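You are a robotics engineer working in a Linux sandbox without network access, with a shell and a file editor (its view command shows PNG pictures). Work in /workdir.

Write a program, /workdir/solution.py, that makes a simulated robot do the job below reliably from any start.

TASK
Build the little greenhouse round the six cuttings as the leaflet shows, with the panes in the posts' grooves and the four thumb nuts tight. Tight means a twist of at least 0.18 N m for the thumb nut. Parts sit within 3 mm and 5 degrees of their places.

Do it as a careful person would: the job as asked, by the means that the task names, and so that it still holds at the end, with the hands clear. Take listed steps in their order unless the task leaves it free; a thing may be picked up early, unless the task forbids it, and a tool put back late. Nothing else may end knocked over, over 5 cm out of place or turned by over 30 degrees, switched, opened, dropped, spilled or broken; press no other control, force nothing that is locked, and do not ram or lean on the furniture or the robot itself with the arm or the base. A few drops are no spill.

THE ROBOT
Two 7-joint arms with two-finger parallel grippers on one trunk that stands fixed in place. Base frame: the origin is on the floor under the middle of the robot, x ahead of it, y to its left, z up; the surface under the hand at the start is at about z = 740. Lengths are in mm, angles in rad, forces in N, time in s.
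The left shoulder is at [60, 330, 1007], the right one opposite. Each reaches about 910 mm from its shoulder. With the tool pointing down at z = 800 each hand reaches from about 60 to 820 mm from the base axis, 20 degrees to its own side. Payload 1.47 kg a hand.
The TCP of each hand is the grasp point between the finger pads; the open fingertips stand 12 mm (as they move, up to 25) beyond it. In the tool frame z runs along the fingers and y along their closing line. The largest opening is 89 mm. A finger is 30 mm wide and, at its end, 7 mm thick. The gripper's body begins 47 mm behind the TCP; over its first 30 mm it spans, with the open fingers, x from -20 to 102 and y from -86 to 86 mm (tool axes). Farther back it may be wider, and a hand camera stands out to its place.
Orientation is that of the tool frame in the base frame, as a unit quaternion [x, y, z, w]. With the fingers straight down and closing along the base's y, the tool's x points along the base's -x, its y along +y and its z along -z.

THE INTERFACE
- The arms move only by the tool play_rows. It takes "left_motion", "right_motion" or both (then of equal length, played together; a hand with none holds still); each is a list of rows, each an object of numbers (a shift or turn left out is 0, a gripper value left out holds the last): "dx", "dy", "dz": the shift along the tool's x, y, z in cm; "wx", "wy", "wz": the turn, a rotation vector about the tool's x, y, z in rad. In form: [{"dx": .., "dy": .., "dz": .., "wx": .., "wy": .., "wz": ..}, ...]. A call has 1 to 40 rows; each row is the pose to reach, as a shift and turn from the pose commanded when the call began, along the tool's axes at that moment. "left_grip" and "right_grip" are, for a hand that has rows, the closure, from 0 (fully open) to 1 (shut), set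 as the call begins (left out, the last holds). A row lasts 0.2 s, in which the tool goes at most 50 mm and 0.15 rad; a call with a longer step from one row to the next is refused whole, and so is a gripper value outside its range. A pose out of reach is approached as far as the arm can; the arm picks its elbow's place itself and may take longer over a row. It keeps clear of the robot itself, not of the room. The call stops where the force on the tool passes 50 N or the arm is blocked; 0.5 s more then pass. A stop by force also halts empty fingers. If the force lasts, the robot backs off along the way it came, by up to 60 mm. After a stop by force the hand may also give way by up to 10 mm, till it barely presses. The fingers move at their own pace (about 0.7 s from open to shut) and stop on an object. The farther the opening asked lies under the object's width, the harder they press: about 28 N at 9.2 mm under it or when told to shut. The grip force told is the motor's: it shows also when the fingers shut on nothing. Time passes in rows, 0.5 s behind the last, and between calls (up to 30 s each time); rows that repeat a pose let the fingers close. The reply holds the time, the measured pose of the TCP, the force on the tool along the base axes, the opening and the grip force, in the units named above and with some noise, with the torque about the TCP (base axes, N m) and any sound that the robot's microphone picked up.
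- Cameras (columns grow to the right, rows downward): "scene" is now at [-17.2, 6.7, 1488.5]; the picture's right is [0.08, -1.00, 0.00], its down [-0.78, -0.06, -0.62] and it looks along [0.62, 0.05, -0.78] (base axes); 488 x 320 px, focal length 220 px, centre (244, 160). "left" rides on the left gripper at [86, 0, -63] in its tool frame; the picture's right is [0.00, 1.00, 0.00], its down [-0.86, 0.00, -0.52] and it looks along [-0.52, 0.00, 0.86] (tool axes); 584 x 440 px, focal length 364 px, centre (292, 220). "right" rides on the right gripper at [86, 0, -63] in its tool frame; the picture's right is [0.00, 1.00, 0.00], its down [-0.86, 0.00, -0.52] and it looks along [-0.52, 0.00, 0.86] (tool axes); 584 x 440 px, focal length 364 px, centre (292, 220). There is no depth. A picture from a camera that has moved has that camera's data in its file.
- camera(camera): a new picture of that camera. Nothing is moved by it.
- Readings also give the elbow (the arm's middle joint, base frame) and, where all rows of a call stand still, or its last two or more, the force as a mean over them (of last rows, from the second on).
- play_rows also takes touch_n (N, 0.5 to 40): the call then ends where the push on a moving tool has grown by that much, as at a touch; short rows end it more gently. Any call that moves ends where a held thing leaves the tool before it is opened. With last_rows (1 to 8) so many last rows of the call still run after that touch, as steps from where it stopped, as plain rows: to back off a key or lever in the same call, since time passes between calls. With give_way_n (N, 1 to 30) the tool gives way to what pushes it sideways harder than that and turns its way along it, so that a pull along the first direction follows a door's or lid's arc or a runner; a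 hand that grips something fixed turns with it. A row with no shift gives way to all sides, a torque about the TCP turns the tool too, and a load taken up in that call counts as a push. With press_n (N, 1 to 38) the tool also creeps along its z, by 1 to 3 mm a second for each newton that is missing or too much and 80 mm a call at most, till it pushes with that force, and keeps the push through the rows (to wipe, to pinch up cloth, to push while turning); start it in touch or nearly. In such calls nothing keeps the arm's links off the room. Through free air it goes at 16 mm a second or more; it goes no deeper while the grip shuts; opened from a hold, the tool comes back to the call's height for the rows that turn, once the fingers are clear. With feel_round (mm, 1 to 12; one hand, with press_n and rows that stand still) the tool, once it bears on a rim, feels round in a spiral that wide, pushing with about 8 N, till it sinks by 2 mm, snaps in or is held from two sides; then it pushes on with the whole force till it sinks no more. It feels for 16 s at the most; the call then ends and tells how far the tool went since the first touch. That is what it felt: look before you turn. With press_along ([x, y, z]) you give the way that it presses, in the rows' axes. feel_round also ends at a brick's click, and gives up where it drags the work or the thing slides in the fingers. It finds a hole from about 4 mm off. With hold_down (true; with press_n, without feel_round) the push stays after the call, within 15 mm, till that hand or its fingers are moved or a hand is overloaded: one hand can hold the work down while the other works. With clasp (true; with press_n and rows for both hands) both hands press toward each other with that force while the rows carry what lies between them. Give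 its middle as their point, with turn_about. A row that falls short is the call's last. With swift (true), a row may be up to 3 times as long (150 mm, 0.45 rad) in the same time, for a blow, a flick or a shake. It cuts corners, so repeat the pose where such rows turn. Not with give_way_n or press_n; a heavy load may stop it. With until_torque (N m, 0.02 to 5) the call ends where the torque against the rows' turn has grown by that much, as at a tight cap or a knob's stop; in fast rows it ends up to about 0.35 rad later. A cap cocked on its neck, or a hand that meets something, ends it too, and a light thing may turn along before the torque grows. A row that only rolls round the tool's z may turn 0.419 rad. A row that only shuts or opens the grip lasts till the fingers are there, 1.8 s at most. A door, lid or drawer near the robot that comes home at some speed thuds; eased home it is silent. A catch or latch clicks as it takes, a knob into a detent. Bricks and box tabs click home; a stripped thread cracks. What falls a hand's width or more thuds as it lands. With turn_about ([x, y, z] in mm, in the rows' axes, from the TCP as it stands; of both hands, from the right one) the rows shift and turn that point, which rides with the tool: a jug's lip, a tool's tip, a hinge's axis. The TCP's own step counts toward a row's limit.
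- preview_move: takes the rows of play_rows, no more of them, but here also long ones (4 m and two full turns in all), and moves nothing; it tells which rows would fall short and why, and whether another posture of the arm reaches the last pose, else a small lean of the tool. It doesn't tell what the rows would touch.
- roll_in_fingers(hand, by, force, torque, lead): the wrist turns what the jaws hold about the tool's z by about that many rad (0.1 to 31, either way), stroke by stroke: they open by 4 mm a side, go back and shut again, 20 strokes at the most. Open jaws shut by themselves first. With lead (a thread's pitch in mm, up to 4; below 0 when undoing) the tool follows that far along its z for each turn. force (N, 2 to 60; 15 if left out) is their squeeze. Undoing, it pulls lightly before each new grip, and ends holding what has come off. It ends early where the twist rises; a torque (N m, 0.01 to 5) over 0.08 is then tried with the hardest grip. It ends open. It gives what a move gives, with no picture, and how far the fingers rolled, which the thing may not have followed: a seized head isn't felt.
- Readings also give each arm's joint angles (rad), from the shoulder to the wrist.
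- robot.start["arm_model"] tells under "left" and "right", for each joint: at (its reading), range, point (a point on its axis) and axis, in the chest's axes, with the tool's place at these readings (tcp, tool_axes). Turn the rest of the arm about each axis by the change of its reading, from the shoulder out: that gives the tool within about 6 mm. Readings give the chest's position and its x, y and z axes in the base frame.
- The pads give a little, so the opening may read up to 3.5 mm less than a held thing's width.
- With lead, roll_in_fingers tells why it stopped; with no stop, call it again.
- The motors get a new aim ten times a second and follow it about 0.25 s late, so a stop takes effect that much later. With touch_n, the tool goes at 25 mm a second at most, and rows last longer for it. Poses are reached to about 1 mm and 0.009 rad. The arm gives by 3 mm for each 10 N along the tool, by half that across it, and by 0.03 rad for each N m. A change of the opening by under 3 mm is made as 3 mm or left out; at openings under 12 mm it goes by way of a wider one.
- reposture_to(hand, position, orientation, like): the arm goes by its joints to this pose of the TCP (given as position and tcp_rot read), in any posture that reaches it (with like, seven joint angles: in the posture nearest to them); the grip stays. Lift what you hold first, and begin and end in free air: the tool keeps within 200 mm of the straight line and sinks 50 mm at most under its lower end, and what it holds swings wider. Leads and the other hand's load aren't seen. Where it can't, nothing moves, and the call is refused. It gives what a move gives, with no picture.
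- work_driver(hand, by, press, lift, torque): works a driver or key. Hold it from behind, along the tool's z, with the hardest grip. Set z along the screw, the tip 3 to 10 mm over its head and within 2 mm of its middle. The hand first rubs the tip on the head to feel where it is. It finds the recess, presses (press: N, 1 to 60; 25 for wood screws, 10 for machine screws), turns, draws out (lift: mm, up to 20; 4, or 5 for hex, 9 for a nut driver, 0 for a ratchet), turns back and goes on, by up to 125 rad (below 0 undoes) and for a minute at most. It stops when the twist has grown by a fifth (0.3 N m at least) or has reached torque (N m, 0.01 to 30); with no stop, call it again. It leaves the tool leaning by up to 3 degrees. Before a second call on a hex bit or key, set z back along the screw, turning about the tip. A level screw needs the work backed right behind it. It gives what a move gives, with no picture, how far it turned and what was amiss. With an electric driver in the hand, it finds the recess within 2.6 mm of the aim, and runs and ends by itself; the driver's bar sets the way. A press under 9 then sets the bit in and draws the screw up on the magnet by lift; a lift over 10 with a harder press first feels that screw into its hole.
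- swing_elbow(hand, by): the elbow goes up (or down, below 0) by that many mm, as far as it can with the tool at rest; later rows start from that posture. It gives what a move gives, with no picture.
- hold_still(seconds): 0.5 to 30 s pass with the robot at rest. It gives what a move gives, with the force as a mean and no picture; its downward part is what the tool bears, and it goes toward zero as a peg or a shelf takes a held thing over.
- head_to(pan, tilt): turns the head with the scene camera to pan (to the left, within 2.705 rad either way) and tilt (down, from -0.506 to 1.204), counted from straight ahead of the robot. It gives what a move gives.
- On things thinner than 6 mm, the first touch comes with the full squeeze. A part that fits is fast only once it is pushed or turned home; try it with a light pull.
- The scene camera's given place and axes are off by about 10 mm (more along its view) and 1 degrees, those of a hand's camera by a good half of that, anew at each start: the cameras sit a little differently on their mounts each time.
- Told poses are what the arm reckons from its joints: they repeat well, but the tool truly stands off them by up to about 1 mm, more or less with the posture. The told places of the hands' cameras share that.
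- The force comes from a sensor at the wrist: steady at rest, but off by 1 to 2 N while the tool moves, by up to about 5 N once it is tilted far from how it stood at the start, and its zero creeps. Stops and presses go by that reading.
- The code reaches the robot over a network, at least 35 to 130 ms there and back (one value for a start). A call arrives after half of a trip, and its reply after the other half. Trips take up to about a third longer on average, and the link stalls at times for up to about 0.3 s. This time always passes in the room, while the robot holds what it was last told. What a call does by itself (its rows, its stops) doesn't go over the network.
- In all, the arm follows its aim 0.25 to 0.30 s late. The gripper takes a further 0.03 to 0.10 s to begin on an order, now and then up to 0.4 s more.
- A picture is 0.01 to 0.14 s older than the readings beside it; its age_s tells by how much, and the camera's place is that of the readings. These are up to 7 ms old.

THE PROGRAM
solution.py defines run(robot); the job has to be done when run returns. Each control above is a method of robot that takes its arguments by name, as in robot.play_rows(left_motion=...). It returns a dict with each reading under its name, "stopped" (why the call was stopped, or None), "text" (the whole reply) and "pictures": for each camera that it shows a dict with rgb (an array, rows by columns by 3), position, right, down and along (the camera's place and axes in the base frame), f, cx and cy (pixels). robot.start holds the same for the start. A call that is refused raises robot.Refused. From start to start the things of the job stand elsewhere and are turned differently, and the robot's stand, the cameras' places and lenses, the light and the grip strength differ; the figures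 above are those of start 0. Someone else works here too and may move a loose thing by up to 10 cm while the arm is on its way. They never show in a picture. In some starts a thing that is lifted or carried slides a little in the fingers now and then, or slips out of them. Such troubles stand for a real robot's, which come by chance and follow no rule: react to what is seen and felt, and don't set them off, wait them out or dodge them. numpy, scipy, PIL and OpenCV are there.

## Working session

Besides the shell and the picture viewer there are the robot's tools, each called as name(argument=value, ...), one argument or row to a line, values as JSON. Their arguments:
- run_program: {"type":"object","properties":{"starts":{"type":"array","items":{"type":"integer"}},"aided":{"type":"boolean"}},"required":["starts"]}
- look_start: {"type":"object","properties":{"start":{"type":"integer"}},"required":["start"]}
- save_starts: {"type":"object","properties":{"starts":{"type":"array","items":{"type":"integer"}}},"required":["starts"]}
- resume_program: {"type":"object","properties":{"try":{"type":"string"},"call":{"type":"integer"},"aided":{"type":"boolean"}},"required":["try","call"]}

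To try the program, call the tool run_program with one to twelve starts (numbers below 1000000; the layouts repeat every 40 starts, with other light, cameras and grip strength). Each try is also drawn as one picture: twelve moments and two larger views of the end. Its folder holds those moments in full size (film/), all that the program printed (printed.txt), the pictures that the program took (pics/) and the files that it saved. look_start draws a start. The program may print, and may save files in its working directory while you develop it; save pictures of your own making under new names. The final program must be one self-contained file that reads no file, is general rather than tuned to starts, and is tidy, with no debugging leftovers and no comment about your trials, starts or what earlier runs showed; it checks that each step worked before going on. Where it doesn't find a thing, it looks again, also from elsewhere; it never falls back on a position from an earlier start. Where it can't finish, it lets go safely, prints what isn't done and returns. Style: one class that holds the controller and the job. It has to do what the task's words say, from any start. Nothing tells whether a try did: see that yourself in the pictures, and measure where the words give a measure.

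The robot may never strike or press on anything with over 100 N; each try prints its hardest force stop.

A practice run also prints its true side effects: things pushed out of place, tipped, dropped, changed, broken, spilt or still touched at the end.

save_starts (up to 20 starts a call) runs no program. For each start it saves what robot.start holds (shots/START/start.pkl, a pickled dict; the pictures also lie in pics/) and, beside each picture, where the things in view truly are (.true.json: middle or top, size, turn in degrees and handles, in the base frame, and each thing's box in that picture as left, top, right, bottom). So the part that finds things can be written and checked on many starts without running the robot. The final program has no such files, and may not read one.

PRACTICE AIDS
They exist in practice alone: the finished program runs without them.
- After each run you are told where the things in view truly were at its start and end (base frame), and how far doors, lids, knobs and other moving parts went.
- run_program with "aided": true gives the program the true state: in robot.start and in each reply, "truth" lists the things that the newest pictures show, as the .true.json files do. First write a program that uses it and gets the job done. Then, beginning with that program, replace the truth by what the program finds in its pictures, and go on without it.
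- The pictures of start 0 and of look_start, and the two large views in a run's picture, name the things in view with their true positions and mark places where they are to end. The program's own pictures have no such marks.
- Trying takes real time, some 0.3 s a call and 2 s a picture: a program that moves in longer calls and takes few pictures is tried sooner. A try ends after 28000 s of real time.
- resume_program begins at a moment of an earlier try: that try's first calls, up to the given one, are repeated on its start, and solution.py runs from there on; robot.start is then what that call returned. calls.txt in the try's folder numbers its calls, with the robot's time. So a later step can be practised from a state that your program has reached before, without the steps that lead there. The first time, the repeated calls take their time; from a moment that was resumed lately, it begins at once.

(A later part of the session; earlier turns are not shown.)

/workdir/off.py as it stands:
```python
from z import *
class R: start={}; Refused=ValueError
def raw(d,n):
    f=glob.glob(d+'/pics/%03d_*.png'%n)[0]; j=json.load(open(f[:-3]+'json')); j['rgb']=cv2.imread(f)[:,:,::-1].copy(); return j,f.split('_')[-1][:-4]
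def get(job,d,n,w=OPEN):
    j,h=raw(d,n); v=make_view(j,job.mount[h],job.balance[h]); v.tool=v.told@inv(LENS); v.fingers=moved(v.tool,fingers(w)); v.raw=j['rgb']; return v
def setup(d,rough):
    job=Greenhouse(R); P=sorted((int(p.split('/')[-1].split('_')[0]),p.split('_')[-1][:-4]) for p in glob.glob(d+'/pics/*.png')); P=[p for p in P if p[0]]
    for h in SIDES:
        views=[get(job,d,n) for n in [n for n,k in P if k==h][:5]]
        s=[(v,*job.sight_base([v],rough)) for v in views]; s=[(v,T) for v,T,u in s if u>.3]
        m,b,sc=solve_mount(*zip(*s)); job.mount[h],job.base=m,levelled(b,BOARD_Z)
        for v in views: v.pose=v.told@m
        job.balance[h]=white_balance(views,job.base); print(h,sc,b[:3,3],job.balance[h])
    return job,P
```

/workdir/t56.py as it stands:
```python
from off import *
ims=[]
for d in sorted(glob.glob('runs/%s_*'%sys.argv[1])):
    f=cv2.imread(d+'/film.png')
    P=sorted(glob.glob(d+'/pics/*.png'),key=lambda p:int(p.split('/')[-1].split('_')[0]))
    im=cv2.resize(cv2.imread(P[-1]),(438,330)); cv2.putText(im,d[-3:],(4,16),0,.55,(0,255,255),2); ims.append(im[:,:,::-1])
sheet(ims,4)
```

run_program(
  starts=[549,557,521,523,526,529,501,502,505,507],
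)

```text
start 549: the program ran to its end; ended at 1779 s after 681 calls; force stops 0; side effects: none; picture: runs/065_start549/film.png
truly, at the start (base frame, mm): cocoon cutting middle [494.0, 1.0, 791.0], turned 145.0 degrees; cocoon cutting middle [486.0, -289.0, 791.0], turned 55.0 degrees; cocoon cutting middle [698.0, -457.0, 791.0], turned 178.0 degrees; cocoon cutting middle [575.0, -231.0, 791.0], turned 99.0 degrees; cocoon cutting middle [879.0, -299.0, 791.0], turned -34.0 degrees; cocoon cutting middle [597.0, -463.0, 791.0], turned -55.0 degrees; corner post middle [530.0, 370.0, 799.0], turned 0.0 degrees; corner post middle [530.0, 308.0, 799.0], turned -180.0 degrees; corner post middle [530.0, 246.0, 799.0], turned -90.0 degrees; corner post middle [530.0, 184.0, 799.0], turned 90.0 degrees; long pane middle [785.0, -335.0, 796.0], turned -90.0 degrees; long pane middle [740.0, -335.0, 796.0], turned -90.0 degrees; short pane middle [695.0, -335.0, 796.0], turned -90.0 degrees; short pane middle [650.0, -335.0, 796.0], turned -90.0 degrees; greenhouse roof middle [695.0, 265.0, 765.0], turned -90.0 degrees; thumb nut middle [451.0, -117.0, 750.0], turned -163.0 degrees
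truly, at the end (base frame, mm): cocoon cutting middle [636.0, -36.0, 805.0], turned -180.0 degrees; cocoon cutting middle [698.0, -92.0, 805.0], turned -179.0 degrees; cocoon cutting middle [698.0, 24.0, 805.0], turned 0.0 degrees; cocoon cutting middle [697.0, -36.0, 805.0], turned 90.0 degrees; cocoon cutting middle [635.0, -93.0, 805.0], turned 90.0 degrees; cocoon cutting middle [634.0, 23.0, 805.0], turned 0.0 degrees; corner post middle [592.0, -139.0, 816.0], turned 0.0 degrees; corner post middle [741.0, 68.0, 816.0], turned -179.0 degrees; corner post middle [591.0, 68.0, 816.0], turned -90.0 degrees; long pane middle [742.0, -36.0, 818.0], turned 90.0 degrees; long pane middle [591.0, -35.0, 818.0], turned 90.0 degrees; short pane middle [667.0, 68.0, 818.0], turned 0.0 degrees; greenhouse roof middle [666.0, -34.0, 882.0], turned -90.0 degrees; thumb nut middle [740.0, 68.0, 882.0], turned -12.0 degrees; thumb nut middle [741.0, -138.0, 882.0], turned 64.0 degrees; thumb nut middle [591.0, -138.0, 882.0], turned 78.0 degrees
Setback: a thumb nut is not tight ()
The greenhouse is built and its four nuts are tight.

start 557: the program ran to its end; ended at 1851 s after 713 calls; force stops 0; side effects: none; picture: runs/065_start557/film.png
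truly, at the start (base frame, mm): cocoon cutting middle [477.0, -328.0, 791.0], turned -15.0 degrees; cocoon cutting middle [478.0, -241.0, 791.0], turned 25.0 degrees; cocoon cutting middle [548.0, -429.0, 763.0], turned -82.0 degrees; cocoon cutting middle [582.0, -210.0, 791.0], turned -21.0 degrees; cocoon cutting middle [677.0, -117.0, 791.0], turned -51.0 degrees; cocoon cutting middle [629.0, -433.0, 771.0], turned 74.0 degrees; corner post middle [530.0, 470.0, 799.0], turned 0.0 degrees; corner post middle [530.0, 408.0, 799.0], turned -180.0 degrees; corner post middle [530.0, 346.0, 799.0], turned -90.0 degrees; corner post middle [530.0, 284.0, 799.0], turned 90.0 degrees; long pane middle [785.0, -235.0, 796.0], turned -90.0 degrees; long pane middle [740.0, -235.0, 796.0], turned -90.0 degrees; short pane middle [695.0, -235.0, 796.0], turned -90.0 degrees; short pane middle [650.0, -235.0, 796.0], turned -90.0 degrees; greenhouse roof middle [708.0, 412.0, 765.0], turned -179.0 degrees; thumb nut middle [480.0, 163.0, 755.0], turned 44.0 degrees
truly, at the end (base frame, mm): cocoon cutting middle [700.0, 66.0, 805.0], turned 0.0 degrees; cocoon cutting middle [638.0, 66.0, 805.0], turned 0.0 degrees; cocoon cutting middle [700.0, 123.0, 805.0], turned 0.0 degrees; cocoon cutting middle [636.0, 124.0, 805.0], turned 90.0 degrees; cocoon cutting middle [635.0, 8.0, 805.0], turned 90.0 degrees; cocoon cutting middle [699.0, 8.0, 805.0], turned 180.0 degrees; corner post middle [592.0, 169.0, 816.0], turned -90.0 degrees; corner post middle [592.0, -37.0, 816.0], turned 1.0 degrees; long pane middle [742.0, 65.0, 818.0], turned -90.0 degrees; long pane middle [592.0, 67.0, 818.0], turned -90.0 degrees; short pane middle [668.0, 169.0, 818.0], turned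 0.0 degrees; short pane middle [668.0, -37.0, 818.0], turned 180.0 degrees; greenhouse roof middle [668.0, 66.0, 882.0], turned 90.0 degrees; thumb nut middle [593.0, 169.0, 882.0], turned -100.0 degrees; thumb nut middle [743.0, 168.0, 882.0], turned 68.0 degrees; thumb nut middle [742.0, -38.0, 882.0], turned 42.0 degrees
The greenhouse is built and its four nuts are tight.

start 521: the program ran to its end; ended at 1831 s after 733 calls; force stops 0; side effects: none; picture: runs/065_start521/film.png
truly, at the start (base frame, mm): cocoon cutting middle [556.0, -28.0, 791.0], turned 178.0 degrees; cocoon cutting middle [556.0, -329.0, 791.0], turned -105.0 degrees; cocoon cutting middle [721.0, -412.0, 791.0], turned 66.0 degrees; cocoon cutting middle [529.0, -484.0, 763.0], turned -94.0 degrees; cocoon cutting middle [640.0, -413.0, 791.0], turned -66.0 degrees; cocoon cutting middle [716.0, -160.0, 791.0], turned -36.0 degrees; corner post middle [580.0, 420.0, 799.0], turned 0.0 degrees; corner post middle [580.0, 358.0, 799.0], turned -180.0 degrees; corner post middle [580.0, 296.0, 799.0], turned -90.0 degrees; corner post middle [580.0, 234.0, 799.0], turned 90.0 degrees; long pane middle [835.0, -285.0, 796.0], turned -90.0 degrees; long pane middle [790.0, -285.0, 796.0], turned -90.0 degrees; short pane middle [745.0, -285.0, 796.0], turned -90.0 degrees; short pane middle [700.0, -285.0, 796.0], turned -90.0 degrees; greenhouse roof middle [757.0, 371.0, 765.0], turned 82.0 degrees; thumb nut middle [592.0, 150.0, 755.0], turned 94.0 degrees
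truly, at the end (base frame, mm): cocoon cutting middle [683.0, 16.0, 805.0], turned 180.0 degrees; cocoon cutting middle [745.0, 16.0, 805.0], turned -91.0 degrees; cocoon cutting middle [744.0, -42.0, 805.0], turned -90.0 degrees; cocoon cutting middle [744.0, 74.0, 805.0], turned 89.0 degrees; cocoon cutting middle [681.0, 75.0, 805.0], turned 0.0 degrees; cocoon cutting middle [683.0, -41.0, 805.0], turned -1.0 degrees; corner post middle [787.0, -87.0, 816.0], turned 89.0 degrees; corner post middle [789.0, 119.0, 816.0], turned 179.0 degrees; corner post middle [639.0, 120.0, 816.0], turned -90.0 degrees; corner post middle [637.0, -86.0, 816.0], turned 0.0 degrees; long pane middle [788.0, 15.0, 818.0], turned -90.0 degrees; long pane middle [639.0, 17.0, 818.0], turned 90.0 degrees; short pane middle [714.0, 120.0, 818.0], turned 180.0 degrees; short pane middle [713.0, -87.0, 818.0], turned 180.0 degrees; greenhouse roof middle [713.0, 16.0, 882.0], turned 90.0 degrees; thumb nut middle [639.0, 120.0, 882.0], turned 42.0 degrees
Setback: a post slipped out
The greenhouse is built and its four nuts are tight.

start 523: the program ran to its end; ended at 1959 s after 783 calls; force stops 0; side effects: none; picture: runs/065_start523/film.png
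truly, at the start (base frame, mm): cocoon cutting middle [546.0, -219.0, 791.0], turned 6.0 degrees; cocoon cutting middle [569.0, -318.0, 791.0], turned -103.0 degrees; cocoon cutting middle [739.0, -399.0, 791.0], turned 53.0 degrees; cocoon cutting middle [678.0, -179.0, 791.0], turned -9.0 degrees; cocoon cutting middle [541.0, -486.0, 763.0], turned 94.0 degrees; cocoon cutting middle [636.0, -288.0, 791.0], turned -83.0 degrees; corner post middle [580.0, 420.0, 799.0], turned 0.0 degrees; corner post middle [580.0, 358.0, 799.0], turned -180.0 degrees; corner post middle [580.0, 296.0, 799.0], turned -90.0 degrees; corner post middle [580.0, 234.0, 799.0], turned 90.0 degrees; long pane middle [835.0, -285.0, 796.0], turned -90.0 degrees; long pane middle [790.0, -285.0, 796.0], turned -90.0 degrees; short pane middle [745.0, -285.0, 796.0], turned -90.0 degrees; short pane middle [700.0, -285.0, 796.0], turned -90.0 degrees; greenhouse roof middle [733.0, 244.0, 765.0], turned -1.0 degrees; thumb nut middle [503.0, -82.0, 751.0], turned 101.0 degrees
truly, at the end (base frame, mm): cocoon cutting middle [684.0, 16.0, 805.0], turned 0.0 degrees; cocoon cutting middle [746.0, 16.0, 805.0], turned -90.0 degrees; cocoon cutting middle [746.0, -41.0, 805.0], turned 180.0 degrees; cocoon cutting middle [683.0, -42.0, 805.0], turned 90.0 degrees; cocoon cutting middle [745.0, 72.0, 805.0], turned -90.0 degrees; cocoon cutting middle [685.0, 74.0, 805.0], turned 0.0 degrees; corner post middle [640.0, -87.0, 816.0], turned 0.0 degrees; corner post middle [641.0, 119.0, 816.0], turned -90.0 degrees; long pane middle [790.0, 15.0, 818.0], turned -90.0 degrees; long pane middle [641.0, 17.0, 818.0], turned 90.0 degrees; short pane middle [715.0, 118.0, 818.0], turned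 179.0 degrees; short pane middle [715.0, -87.0, 818.0], turned 179.0 degrees; greenhouse roof middle [715.0, 16.0, 882.0], turned 90.0 degrees; thumb nut middle [790.0, -87.0, 882.0], turned -163.0 degrees; thumb nut middle [640.0, 119.0, 882.0], turned 124.0 degrees; thumb nut middle [640.0, -87.0, 882.0], turned 105.0 degrees
Setback: a cutting slipped out
Setback: a cutting slipped out
Setback: a cutting slipped out
Setback: a roof slipped out
The greenhouse is built and its four nuts are tight.

start 526: the program ran to its end; ended at 1769 s after 659 calls; force stops 0; side effects: none; picture: runs/065_start526/film.png
truly, at the start (base frame, mm): cocoon cutting middle [476.0, 193.0, 791.0], turned 54.0 degrees; cocoon cutting middle [564.0, -210.0, 791.0], turned 77.0 degrees; cocoon cutting middle [513.0, -303.0, 791.0], turned -172.0 degrees; cocoon cutting middle [571.0, -70.0, 791.0], turned 78.0 degrees; cocoon cutting middle [660.0, -332.0, 791.0], turned -177.0 degrees; cocoon cutting middle [832.0, -192.0, 791.0], turned -76.0 degrees; corner post middle [530.0, 520.0, 799.0], turned 0.0 degrees; corner post middle [530.0, 458.0, 799.0], turned -180.0 degrees; corner post middle [530.0, 396.0, 799.0], turned -90.0 degrees; corner post middle [530.0, 334.0, 799.0], turned 90.0 degrees; long pane middle [785.0, -185.0, 796.0], turned -90.0 degrees; long pane middle [740.0, -185.0, 796.0], turned -90.0 degrees; short pane middle [695.0, -185.0, 796.0], turned -90.0 degrees; short pane middle [650.0, -185.0, 796.0], turned -90.0 degrees; greenhouse roof middle [707.0, 505.0, 765.0], turned 98.0 degrees; thumb nut middle [451.0, 335.0, 750.0], turned -108.0 degrees
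truly, at the end (base frame, mm): cocoon cutting middle [636.0, 113.0, 805.0], turned 90.0 degrees; cocoon cutting middle [635.0, 57.0, 805.0], turned 90.0 degrees; cocoon cutting middle [634.0, 172.0, 805.0], turned -90.0 degrees; cocoon cutting middle [697.0, 113.0, 805.0], turned 90.0 degrees; cocoon cutting middle [698.0, 56.0, 805.0], turned -90.0 degrees; cocoon cutting middle [697.0, 171.0, 805.0], turned -180.0 degrees; corner post middle [592.0, 11.0, 816.0], turned 1.0 degrees; corner post middle [592.0, 217.0, 816.0], turned -90.0 degrees; long pane middle [742.0, 114.0, 818.0], turned -90.0 degrees; long pane middle [592.0, 114.0, 818.0], turned -90.0 degrees; short pane middle [667.0, 218.0, 818.0], turned -180.0 degrees; short pane middle [666.0, 12.0, 818.0], turned -180.0 degrees; greenhouse roof middle [666.0, 115.0, 882.0], turned 90.0 degrees; thumb nut middle [742.0, 11.0, 882.0], turned 110.0 degrees; thumb nut middle [741.0, 217.0, 882.0], turned 62.0 degrees; thumb nut middle [591.0, 217.0, 882.0], turned 84.0 degrees
The greenhouse is built and its four nuts are tight.

start 529: the program ran to its end; ended at 1707 s after 656 calls; force stops 0; side effects: none; picture: runs/065_start529/film.png
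truly, at the start (base frame, mm): cocoon cutting middle [541.0, -280.0, 791.0], turned -23.0 degrees; cocoon cutting middle [636.0, -414.0, 791.0], turned 91.0 degrees; cocoon cutting middle [563.0, -473.0, 791.0], turned -29.0 degrees; cocoon cutting middle [627.0, -220.0, 791.0], turned -19.0 degrees; cocoon cutting middle [722.0, -201.0, 791.0], turned 112.0 degrees; cocoon cutting middle [667.0, -513.0, 785.0], turned -35.0 degrees; corner post middle [580.0, 370.0, 799.0], turned 0.0 degrees; corner post middle [580.0, 308.0, 799.0], turned -180.0 degrees; corner post middle [580.0, 246.0, 799.0], turned -90.0 degrees; corner post middle [580.0, 184.0, 799.0], turned 90.0 degrees; long pane middle [835.0, -335.0, 796.0], turned -90.0 degrees; long pane middle [790.0, -335.0, 796.0], turned -90.0 degrees; short pane middle [745.0, -335.0, 796.0], turned -90.0 degrees; short pane middle [700.0, -335.0, 796.0], turned -90.0 degrees; greenhouse roof middle [722.0, 280.0, 765.0], turned -90.0 degrees; thumb nut middle [528.0, 149.0, 755.0], turned 163.0 degrees
truly, at the end (base frame, mm): cocoon cutting middle [746.0, -34.0, 805.0], turned -1.0 degrees; cocoon cutting middle [682.0, 24.0, 805.0], turned 179.0 degrees; cocoon cutting middle [684.0, -34.0, 805.0], turned -1.0 degrees; cocoon cutting middle [746.0, -93.0, 805.0], turned 0.0 degrees; cocoon cutting middle [747.0, 24.0, 805.0], turned -90.0 degrees; cocoon cutting middle [683.0, -93.0, 805.0], turned 0.0 degrees; corner post middle [639.0, -137.0, 816.0], turned -1.0 degrees; corner post middle [790.0, 69.0, 816.0], turned 180.0 degrees; corner post middle [640.0, 69.0, 816.0], turned -90.0 degrees; long pane middle [790.0, -34.0, 818.0], turned 90.0 degrees; long pane middle [640.0, -33.0, 818.0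], turned -90.0 degrees; short pane middle [716.0, 69.0, 818.0], turned 0.0 degrees; greenhouse roof middle [714.0, -34.0, 882.0], turned -90.0 degrees; thumb nut middle [789.0, -137.0, 882.0], turned 86.0 degrees; thumb nut middle [639.0, -137.0, 882.0], turned 122.0 degrees; thumb nut middle [640.0, 69.0, 882.0], turned -121.0 degrees
The greenhouse is built and its four nuts are tight.

start 501: the program ran to its end; ended at 1672 s after 614 calls; force stops 0; side effects: none; picture: runs/065_start501/film.png
truly, at the start (base frame, mm): cocoon cutting middle [479.0, -164.0, 791.0], turned 158.0 degrees; cocoon cutting middle [598.0, -460.0, 782.0], turned -7.0 degrees; cocoon cutting middle [683.0, -403.0, 791.0], turned -113.0 degrees; cocoon cutting middle [507.0, -252.0, 791.0], turned -86.0 degrees; cocoon cutting middle [583.0, -290.0, 791.0], turned -90.0 degrees; cocoon cutting middle [514.0, -325.0, 791.0], turned 93.0 degrees; corner post middle [530.0, 420.0, 799.0], turned 0.0 degrees; corner post middle [530.0, 358.0, 799.0], turned -180.0 degrees; corner post middle [530.0, 296.0, 799.0], turned -90.0 degrees; corner post middle [530.0, 234.0, 799.0], turned 90.0 degrees; long pane middle [785.0, -285.0, 796.0], turned -90.0 degrees; long pane middle [740.0, -285.0, 796.0], turned -90.0 degrees; short pane middle [695.0, -285.0, 796.0], turned -90.0 degrees; short pane middle [650.0, -285.0, 796.0], turned -90.0 degrees; greenhouse roof middle [695.0, 315.0, 765.0], turned -90.0 degrees; thumb nut middle [509.0, 184.0, 755.0], turned -15.0 degrees
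truly, at the end (base frame, mm): cocoon cutting middle [633.0, -46.0, 805.0], turned -180.0 degrees; cocoon cutting middle [696.0, 13.0, 805.0], turned 0.0 degrees; cocoon cutting middle [633.0, 71.0, 805.0], turned -90.0 degrees; cocoon cutting middle [696.0, 69.0, 805.0], turned 1.0 degrees; cocoon cutting middle [635.0, 12.0, 805.0], turned -90.0 degrees; cocoon cutting middle [697.0, -46.0, 805.0], turned -180.0 degrees; corner post middle [590.0, -91.0, 816.0], turned 1.0 degrees; corner post middle [590.0, 115.0, 816.0], turned -90.0 degrees; long pane middle [740.0, 14.0, 818.0], turned -90.0 degrees; long pane middle [591.0, 11.0, 818.0], turned -90.0 degrees; short pane middle [666.0, 116.0, 818.0], turned -180.0 degrees; short pane middle [666.0, -91.0, 818.0], turned -180.0 degrees; greenhouse roof middle [666.0, 12.0, 882.0], turned -90.0 degrees; thumb nut middle [591.0, -91.0, 882.0], turned -136.0 degrees; thumb nut middle [741.0, -90.0, 882.0], turned 151.0 degrees; thumb nut middle [739.0, 116.0, 882.0], turned 151.0 degrees
Setback: a cutting is not where it was
The greenhouse is built and its four nuts are tight.

start 502: the program ran to its end; ended at 1553 s after 557 calls; force stops 0; side effects: none; picture: runs/065_start502/film.png
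truly, at the start (base frame, mm): cocoon cutting middle [394.0, 192.0, 791.0], turned -39.0 degrees; cocoon cutting middle [451.0, -152.0, 791.0], turned -19.0 degrees; cocoon cutting middle [470.0, -285.0, 791.0], turned 160.0 degrees; cocoon cutting middle [538.0, -50.0, 791.0], turned 2.0 degrees; cocoon cutting middle [743.0, -158.0, 791.0], turned 77.0 degrees; cocoon cutting middle [564.0, -312.0, 791.0], turned -150.0 degrees; corner post middle [430.0, 520.0, 799.0], turned 0.0 degrees; corner post middle [430.0, 458.0, 799.0], turned -180.0 degrees; corner post middle [430.0, 396.0, 799.0], turned -90.0 degrees; corner post middle [430.0, 334.0, 799.0], turned 90.0 degrees; long pane middle [685.0, -185.0, 796.0], turned -90.0 degrees; long pane middle [640.0, -185.0, 796.0], turned -90.0 degrees; short pane middle [595.0, -185.0, 796.0], turned -90.0 degrees; short pane middle [550.0, -185.0, 796.0], turned -90.0 degrees; greenhouse roof middle [568.0, 535.0, 765.0], turned 100.0 degrees; thumb nut middle [652.0, 328.0, 755.0], turned 11.0 degrees
truly, at the end (base frame, mm): cocoon cutting middle [533.0, 174.0, 805.0], turned 0.0 degrees; cocoon cutting middle [597.0, 115.0, 805.0], turned 89.0 degrees; cocoon cutting middle [535.0, 116.0, 805.0], turned 180.0 degrees; cocoon cutting middle [533.0, 57.0, 805.0], turned 0.0 degrees; cocoon cutting middle [596.0, 172.0, 805.0], turned 0.0 degrees; cocoon cutting middle [597.0, 58.0, 805.0], turned -1.0 degrees; corner post middle [489.0, 13.0, 816.0], turned -1.0 degrees; corner post middle [641.0, 218.0, 816.0], turned 180.0 degrees; corner post middle [490.0, 220.0, 816.0], turned -90.0 degrees; corner post middle [639.0, 12.0, 816.0], turned 89.0 degrees; long pane middle [641.0, 115.0, 818.0], turned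 90.0 degrees; long pane middle [490.0, 117.0, 818.0], turned -90.0 degrees; short pane middle [567.0, 218.0, 818.0], turned -1.0 degrees; short pane middle [565.0, 13.0, 818.0], turned 180.0 degrees; greenhouse roof middle [565.0, 116.0, 882.0], turned 90.0 degrees; thumb nut middle [641.0, 218.0, 882.0], turned -23.0 degrees
The greenhouse is built and its four nuts are tight.

start 505: the program ran to its end; ended at 1713 s after 630 calls; force stops 0; side effects: none; picture: runs/065_start505/film.png
truly, at the start (base frame, mm): cocoon cutting middle [436.0, -314.0, 791.0], turned -25.0 degrees; cocoon cutting middle [619.0, -531.0, 791.0], turned -153.0 degrees; cocoon cutting middle [429.0, -443.0, 791.0], turned 162.0 degrees; cocoon cutting middle [451.0, -156.0, 791.0], turned 92.0 degrees; cocoon cutting middle [810.0, -430.0, 791.0], turned 89.0 degrees; cocoon cutting middle [631.0, -266.0, 791.0], turned -175.0 degrees; corner post middle [480.0, 320.0, 799.0], turned 0.0 degrees; corner post middle [480.0, 258.0, 799.0], turned -180.0 degrees; corner post middle [480.0, 196.0, 799.0], turned -90.0 degrees; corner post middle [480.0, 134.0, 799.0], turned 90.0 degrees; long pane middle [735.0, -385.0, 796.0], turned -90.0 degrees; long pane middle [690.0, -385.0, 796.0], turned -90.0 degrees; short pane middle [645.0, -385.0, 796.0], turned -90.0 degrees; short pane middle [600.0, -385.0, 796.0], turned -90.0 degrees; greenhouse roof middle [645.0, 215.0, 765.0], turned -90.0 degrees; thumb nut middle [522.0, 226.0, 755.0], turned -24.0 degrees
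truly, at the end (base frame, mm): cocoon cutting middle [647.0, -141.0, 805.0], turned 90.0 degrees; cocoon cutting middle [583.0, -24.0, 805.0], turned 0.0 degrees; cocoon cutting middle [585.0, -83.0, 805.0], turned 90.0 degrees; cocoon cutting middle [646.0, -25.0, 805.0], turned 180.0 degrees; cocoon cutting middle [584.0, -142.0, 805.0], turned 180.0 degrees; corner post middle [690.0, 20.0, 816.0], turned -179.0 degrees; corner post middle [540.0, 19.0, 816.0], turned -90.0 degrees; corner post middle [540.0, -187.0, 816.0], turned 1.0 degrees; long pane middle [690.0, -83.0, 818.0], turned 90.0 degrees; long pane middle [539.0, -85.0, 818.0], turned 90.0 degrees; short pane middle [615.0, 19.0, 818.0], turned 0.0 degrees; greenhouse roof middle [615.0, -84.0, 882.0], turned -90.0 degrees; thumb nut middle [540.0, 20.0, 882.0], turned -117.0 degrees; thumb nut middle [540.0, -186.0, 882.0], turned -43.0 degrees
The greenhouse is built and its four nuts are tight.

start 507: the program ran to its end; ended at 1845 s after 727 calls; force stops 0; side effects: none; picture: runs/065_start507/film.png
truly, at the start (base frame, mm): cocoon cutting middle [552.0, -197.0, 791.0], turned -149.0 degrees; cocoon cutting middle [703.0, -464.0, 791.0], turned -95.0 degrees; cocoon cutting middle [555.0, -425.0, 791.0], turned 90.0 degrees; cocoon cutting middle [560.0, -123.0, 791.0], turned -159.0 degrees; cocoon cutting middle [553.0, -539.0, 773.0], turned 13.0 degrees; cocoon cutting middle [646.0, -363.0, 791.0], turned 161.0 degrees; corner post middle [580.0, 370.0, 799.0], turned 0.0 degrees; corner post middle [580.0, 308.0, 799.0], turned -180.0 degrees; corner post middle [580.0, 246.0, 799.0], turned -90.0 degrees; corner post middle [580.0, 184.0,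 799.0], turned 90.0 degrees; long pane middle [835.0, -335.0, 796.0], turned -90.0 degrees; long pane middle [790.0, -335.0, 796.0], turned -90.0 degrees; short pane middle [745.0, -335.0, 796.0], turned -90.0 degrees; short pane middle [700.0, -335.0, 796.0], turned -90.0 degrees; greenhouse roof middle [795.0, 327.0, 765.0], turned 152.0 degrees; thumb nut middle [574.0, 96.0, 755.0], turned 13.0 degrees
truly, at the end (base frame, mm): cocoon cutting middle [683.0, -35.0, 805.0], turned -90.0 degrees; cocoon cutting middle [683.0, 25.0, 805.0], turned 90.0 degrees; cocoon cutting middle [746.0, -91.0, 805.0], turned 90.0 degrees; cocoon cutting middle [685.0, -91.0, 805.0], turned -90.0 degrees; cocoon cutting middle [746.0, -33.0, 805.0], turned -179.0 degrees; cocoon cutting middle [747.0, 24.0, 805.0], turned -180.0 degrees; corner post middle [641.0, -137.0, 816.0], turned 1.0 degrees; corner post middle [789.0, 69.0, 816.0], turned -180.0 degrees; corner post middle [639.0, 69.0, 816.0], turned -91.0 degrees; long pane middle [790.0, -34.0, 818.0], turned 91.0 degrees; long pane middle [640.0, -35.0, 818.0], turned -89.0 degrees; short pane middle [714.0, 69.0, 818.0], turned 0.0 degrees; greenhouse roof middle [714.0, -33.0, 882.0], turned 90.0 degrees; thumb nut middle [790.0, -136.0, 882.0], turned -5.0 degrees; thumb nut middle [789.0, 70.0, 882.0], turned 168.0 degrees; thumb nut middle [639.0, 69.0, 882.0], turned -172.0 degrees
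Setback: a cutting is not where it was
Setback: the right hand did not arrive (no clear way)
The greenhouse is built and its four nuts are tight.
```

```bash
cd /workdir && cmp solution.py final_c.py && echo same && wc -l solution.py && python3 t56.py 065; ls v/a.png; grep -n "open(\|import \|pickle\|truth" solution.py | head -30
```

```text
same
2474 solution.py
v/a.png
6:import functools
7:import itertools
8:from types import SimpleNamespace
10:import cv2
11:import numpy as np
12:from numpy.linalg import inv, norm
13:from scipy.optimize import least_squares
14:from scipy.spatial.transform import Rotation
```

View /workdir/v/a.png

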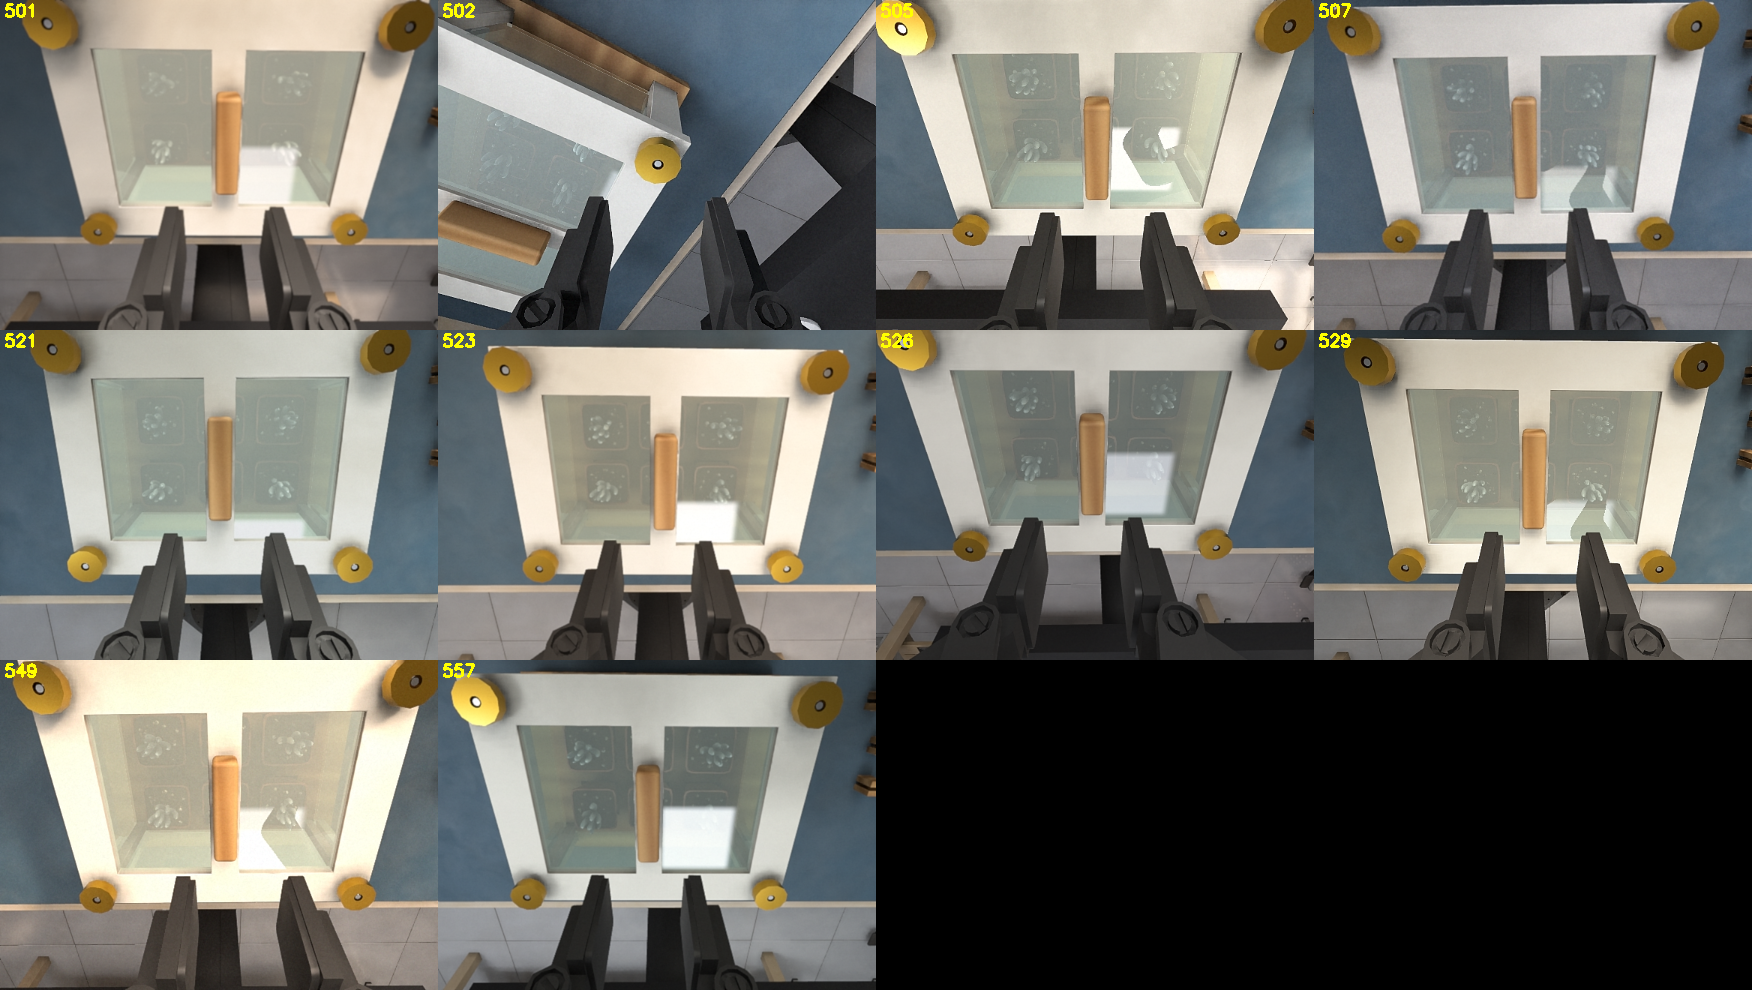

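```bash
cd /workdir && cat t56.py; ls; ls -d */065* 065* 2>/dev/null
```

```text
from off import *
ims=[]
for d in sorted(glob.glob('runs/%s_*'%sys.argv[1])):
    f=cv2.imread(d+'/film.png')
    P=sorted(glob.glob(d+'/pics/*.png'),key=lambda p:int(p.split('/')[-1].split('_')[0]))
    im=cv2.resize(cv2.imread(P[-1]),(438,330)); cv2.putText(im,d[-3:],(4,16),0,.55,(0,255,255),2); ims.append(im[:,:,::-1])
sheet(ims,4)
__pycache__
build.sh
col.py
devlib.py
diag.py
e1.py
ed.py
ends.pkl
exp.py
final.py
final_a.py
final_b.py
final_c.py
gh.py
gh_old.py
lay.py
lint.py
m.py
m1.py
m2.py
m3.py
m4.py
meas.py
mk.sh
mkr.sh
mont.py
o1.txt
o2.txt
off.py
p1.py
p2.py
p3.py
p4.py
p5.py
p6.py
p7.py
pics
runs
s509.pkl
shots
sim.py
sim_a.txt
sim_b.txt
sims.sh
solution.py
src
start0
stress.py
summ.py
t.py
t1.py
t10.py
t11.py
t12.py
t13.py
t14.py
t15.py
t16.py
t17.py
t18.py
t2.py
t20.py
t21.py
t22.py
t23.py
t24.py
t25.py
t26.py
t27.py
t28.py
t29.py
t3.py
t30.py
t31.py
t32.py
t33.py
t34.py
t35.py
t36.py
t37.py
t38.py
t39.py
t4.py
t40.py
t41.py
t42.py
t5.py
t50.py
t51.py
t52.py
t53.py
t54.py
t55.py
t56.py
t57.py
t58.py
t59.py
t6.py
t60.py
t61.py
t62.py
t7.py
t8.py
t9.py
v
x.pkl
z.py
runs/065_start501
runs/065_start502
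runs/065_start505
runs/065_start507
runs/065_start521
runs/065_start523
runs/065_start526
runs/065_start529
runs/065_start549
runs/065_start557
```

View /workdir/runs/065_start502/film.png

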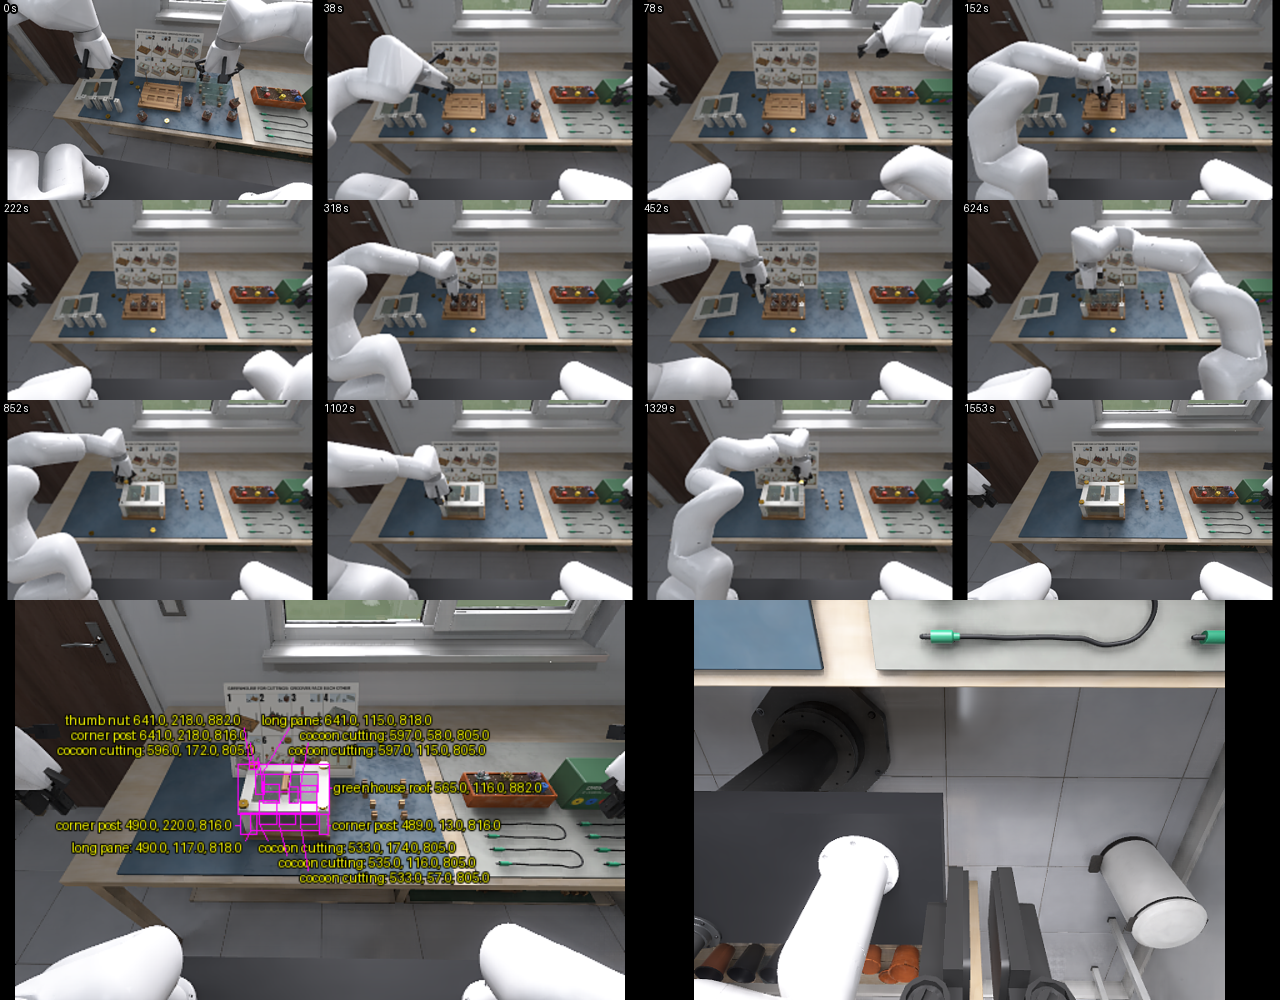

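```bash
cd /workdir && for d in runs/065_*; do echo "== $d"; cat $d/printed.txt | cut -c1-200; done; ls runs/065_start502
```

```text
== runs/065_start501
Setback: a cutting is not where it was
The greenhouse is built and its four nuts are tight.
== runs/065_start502
The greenhouse is built and its four nuts are tight.
== runs/065_start505
The greenhouse is built and its four nuts are tight.
== runs/065_start507
Setback: a cutting is not where it was
Setback: the right hand did not arrive (no clear way)
The greenhouse is built and its four nuts are tight.
== runs/065_start521
Setback: a post slipped out
The greenhouse is built and its four nuts are tight.
== runs/065_start523
Setback: a cutting slipped out
Setback: a cutting slipped out
Setback: a cutting slipped out
Setback: a roof slipped out
The greenhouse is built and its four nuts are tight.
== runs/065_start526
The greenhouse is built and its four nuts are tight.
== runs/065_start529
The greenhouse is built and its four nuts are tight.
== runs/065_start549
Setback: a thumb nut is not tight ()
The greenhouse is built and its four nuts are tight.
== runs/065_start557
The greenhouse is built and its four nuts are tight.
calls.txt
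film
film.png
pics
printed.txt
solution.py
```

```bash
cd /workdir && ls runs/065_start502/film; python3 - <<'E'
import cv2,glob,numpy as np
F=sorted(glob.glob('runs/065_start502/film/*'))
print(F[-3:])
P=sorted(glob.glob('runs/065_start502/pics/*.png'),key=lambda p:int(p.split('/')[-1].split('_')[0]))
print(P[-8:])
ims=[cv2.resize(cv2.imread(p),(438,330)) for p in P[-8:]]
top=np.vstack([np.hstack(ims[:4]),np.hstack(ims[4:])])
cv2.imwrite('v/b.png',top)
E
tail -30 runs/065_start549/calls.txt | cut -c1-220; grep -n "not tight" -B45 -A12 solution.py | sed -n 1,140p
```

```text
00_0s.png
01_38s.png
02_78s.png
03_152s.png
04_222s.png
05_318s.png
06_452s.png
07_624s.png
08_852s.png
09_1102s.png
10_1329s.png
11_1553s.png
['runs/065_start502/film/09_1102s.png', 'runs/065_start502/film/10_1329s.png', 'runs/065_start502/film/11_1553s.png']
['runs/065_start502/pics/590_left.png', 'runs/065_start502/pics/593_left.png', 'runs/065_start502/pics/595_left.png', 'runs/065_start502/pics/597_left.png', 'runs/065_start502/pics/599_left.png', 'runs/065_start502/pics/601_left.png', 'runs/065_start502/pics/603_left.png', 'runs/065_start502/pics/613_left.png']
652 1711.5 s play_rows
653 1711.7 s camera
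654 1713.0 s play_rows
655 1715.7 s play_rows
656 1715.9 s camera
657 1717.2 s play_rows
658 1717.4 s camera
659 1718.6 s play_rows
660 1720.5 s play_rows
661 1747.1 s roll_in_fingers
662 1748.2 s play_rows
663 1750.0 s play_rows
664 1750.1 s camera
665 1753.9 s play_rows
666 1757.6 s play_rows
667 1757.8 s camera
668 1762.5 s play_rows
669 1763.8 s play_rows
670 1764.7 s play_rows
671 1767.4 s play_rows
672 1767.5 s camera
673 1768.7 s play_rows
674 1768.8 s camera
675 1770.0 s play_rows
676 1770.1 s camera
677 1771.1 s play_rows
678 1772.8 s play_rows
679 1775.1 s play_rows
680 1775.2 s camera
681 1779.0 s play_rows
1324-        reach, tops = extents(things)[:, :2] + 10, things[:, 0, 2] + extents(things)[:, 2]
1325-        below = (abs(middles[:, None] - things[:, 0, :2]) < reach).all(2) & (tops < lowest[:, None] + 5)
1326-        floors = np.where(below, tops, TABLE_Z).max(1)
1327-        brink = np.exp(-np.maximum(middles[:, 0] - self.board[0][0], -40) / 50)
1328-        return (0.3 + 3 * brink + (lowest - floors) / 40 * (1 + 8 * brink) + 2 * (floors > BOARD_Z + 1)).sum()
1329-
1330-    def low_ways(self, hand, start, goal, things, tight):
1331-        """Ways that keep the held part low, the most harmless first; it clears things even if it slides in the fingers."""
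1332-        part, body, direct = self.held[hand], self.body(hand), glide(hand, start, goal, 26, 6.5, self.roll(hand))
1333-        ways = []
1334-
1335-        def snags(poses):
1336-            slid = moved(at(z=-part.kind.slide) @ poses @ part.in_hand, part.kind.solid)
1337-            return gaps(slid, over_board(things), 5).reshape(len(poses), -1).min(1) < 3
1338-
1339-        low, high = np.sort([start[:2, 3], goal[:2, 3]], axis=0) + [(-60, -60), (150, 60)]
1340-        for k in range(40):
1341-            via = direct[self.random.integers(len(direct))].copy()
1342-            via[:2, 3] = self.random.uniform(low, high) if k else via[:2, 3]
1343-            line = np.concatenate([[start], glide(hand, start, via, 25, 6, self.roll(hand)), glide(hand, via, goal, 25, 6, None)])
1344-            line[1:-1, 2, 3] += BOARD_Z + 16 - bottoms(line[1:-1], body)
1345-            todo = np.arange(1, len(line) - 1)
1346-            for _ in range(24):
1347-                todo = todo[tight(line[todo]) | snags(line[todo])] if len(todo) else todo
1348-                line[todo, 2, 3] += 10
1349-            index = np.arange(len(line))
1350-            line[:, 2, 3] = (line[:, 2, 3] - 50 * np.maximum(abs(index - index[:, None]) - 1, 0)).max(1)
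1351-            line = [start, *line, goal]
1352-            rows = np.concatenate([np.linspace(A, B, 1 + int(apart(A, B) / 26), endpoint=False) for A, B in zip(line, line[1:])])
1353-            ways.append((self.harm(hand, rows, things), line[1:-1]))
1354-        return [way for _, way in sorted(ways, key=lambda way: way[0])]
1355-
1356-    def route(self, hand, start, goal):
1357-        """Poses that lead to the goal within reach and clear of everything, or None."""
1358-        body, things, empty = self.body(hand), self.obstacles(), self.held[hand] is None
1359-        room = [gap(moved(T, body), things) for T in (start, goal)]
1360-        spare_now, bend_now, _ = np.ravel(arm_state(hand, start))
1361-
1362-        def tight(poses):
1363-            need = np.minimum(*[min(0.6 * clear, clear - 1) + 0.15 * norm(poses[:, :2, 3] - T[:2, 3], axis=1)
1364-                                for T, clear in zip((start, goal), room)])
1365-            return gaps(moved(poses, body), things, 15).reshape(len(poses), -1).min(1) < np.minimum(need, 14)
1366-
1367-        def passable(poses):
1368-            spare, bend, _ = arm_state(hand, poses)
1369:            return spare.min() >= min(1, spare_now - 1) and bend.min() >= min(15, bend_now - 3) and not tight(poses).any()
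1370-
1371-        def ways():
1372-            if empty or apart(start, goal) < 130:
1373-                yield []
1374-            if not empty:
1375-                yield from self.low_ways(hand, start, goal, things, tight)
1376-            for height, lean in itertools.product([*range(820, 1000, 22), 1040, 1100], (False, True)):
1377-                yield [raised(hand, T, height, lean) for T in (start, goal)]
1378-            for lean in (False, True) * 60:
1379-                height = self.random.uniform(850, 1130)
1380-                yield [raised(hand, T, height - self.random.uniform(0, 60), lean, *self.random.uniform((0, -80), (120, 80)))
1381-                       for T in (start, goal)]
--
2069-                along, first, second = max(PANE_PROBES, key=lambda probe: clears(errors + probe).all(0).sum())
2070-                seen = self.aim(hand, goal, views, step((along, (first + second) / 2, 0), (first - second) / (2 * half) * UP))
2071-                if seen is None:
2072-                    break
2073-                goal = seen
2074-                end, depth = self.feel_in(hand, goal)
2075-                if end is None:
2076-                    return goal
2077-                if depth < -3:
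2078-                    break
2079-                errors = errors[~clears(errors + self.random.normal((along, first, second), 0.3, errors.shape))[end]]
2080-        raise Setback(f'a {part.kind.name} does not go into its grooves')
2081-
2082-    def settle(self, hand, goal):
2083-        """Works the held part down until it sits, or a nut until it stands on its thread.
2084-
2085-        A part that has slid in the fingers may seem to stop a little short; the picture afterwards decides.
2086-        """
2087-        sort = self.held[hand].kind
2088-        low, force = (8.0, 4) if sort is NUT else (2.3, 9)
2089-        for attempt, (radius, rock) in enumerate(JIGGLES):
2090-            if radius or rock:
2091-                self.press(hand, goal, *((max(radius, 1), 0) if sort is NUT else (radius, rock)))
2092-            if attempt == 0 or self.height(hand, goal) > low:
2093-                self.shift(hand, -(self.height(hand, goal) + 4) * UP, 4, touch_n=force)
2094-            if self.press(hand, goal) >= low and attempt == 1 and sort not in PANES:
2095-                self.measure_grip(hand, self.snap(hand))
2096-            if self.height(hand, goal) < low:
2097-                return
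2098-        if self.height(hand, goal) > (10.5 if sort is NUT else sort.slide + 2 if sort in PANES else 12):
2099-            raise Setback(f'a {sort.name} does not go home')
2100-
2101-    def tighten(self, hand, goal):
2102-        """Rolls the nut that stands on its rod down until it is tight, and leaves it."""
2103-        part, self.held[hand] = self.held[hand], None
2104-        part.lost = True
2105-        for _ in range(6):
2106-            stopped = self.call('roll_in_fingers', hand=hand, by=25, lead=1, torque=NUT_TORQUE)['stopped'] or ''
2107-            part.pose = self.tcp(hand) @ part.in_hand
2108-            height = part.pose[2, 3] - goal[2, 3]
2109-            if stopped or height < -3:
2110-                break
2111-        self.set_fingers(hand, part.width + 10)
2112-        self.back_off(hand)
2113-        if 'torque' not in stopped:
2114:            raise Setback(f'a thumb nut is not tight ({stopped})')
2115-        part.lost = False
2116-
2117-    def confirm(self, hand, part, seat):
2118-        """Checks in pictures that the part which the hand has just left sits in its seat; a pane shows that from aside."""
2119-        sort, above = part.kind, at(z=15) @ self.tcp(hand)
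2120-        views = self.look_from(hand, [above @ at(y=side) for side in (60, -60)]) if sort in PANES else [self.snap(hand)]
2121-        for turn in (70, -70, None):
2122-            if sort is not ROOF:
2123-                self.shows_base(views, hand)
2124-            goal = self.base @ seat
2125-            T, support = fit_seated(views, sort, goal, self.solids(part, opaque=True))
2126-            off = inv(goal) @ T
```

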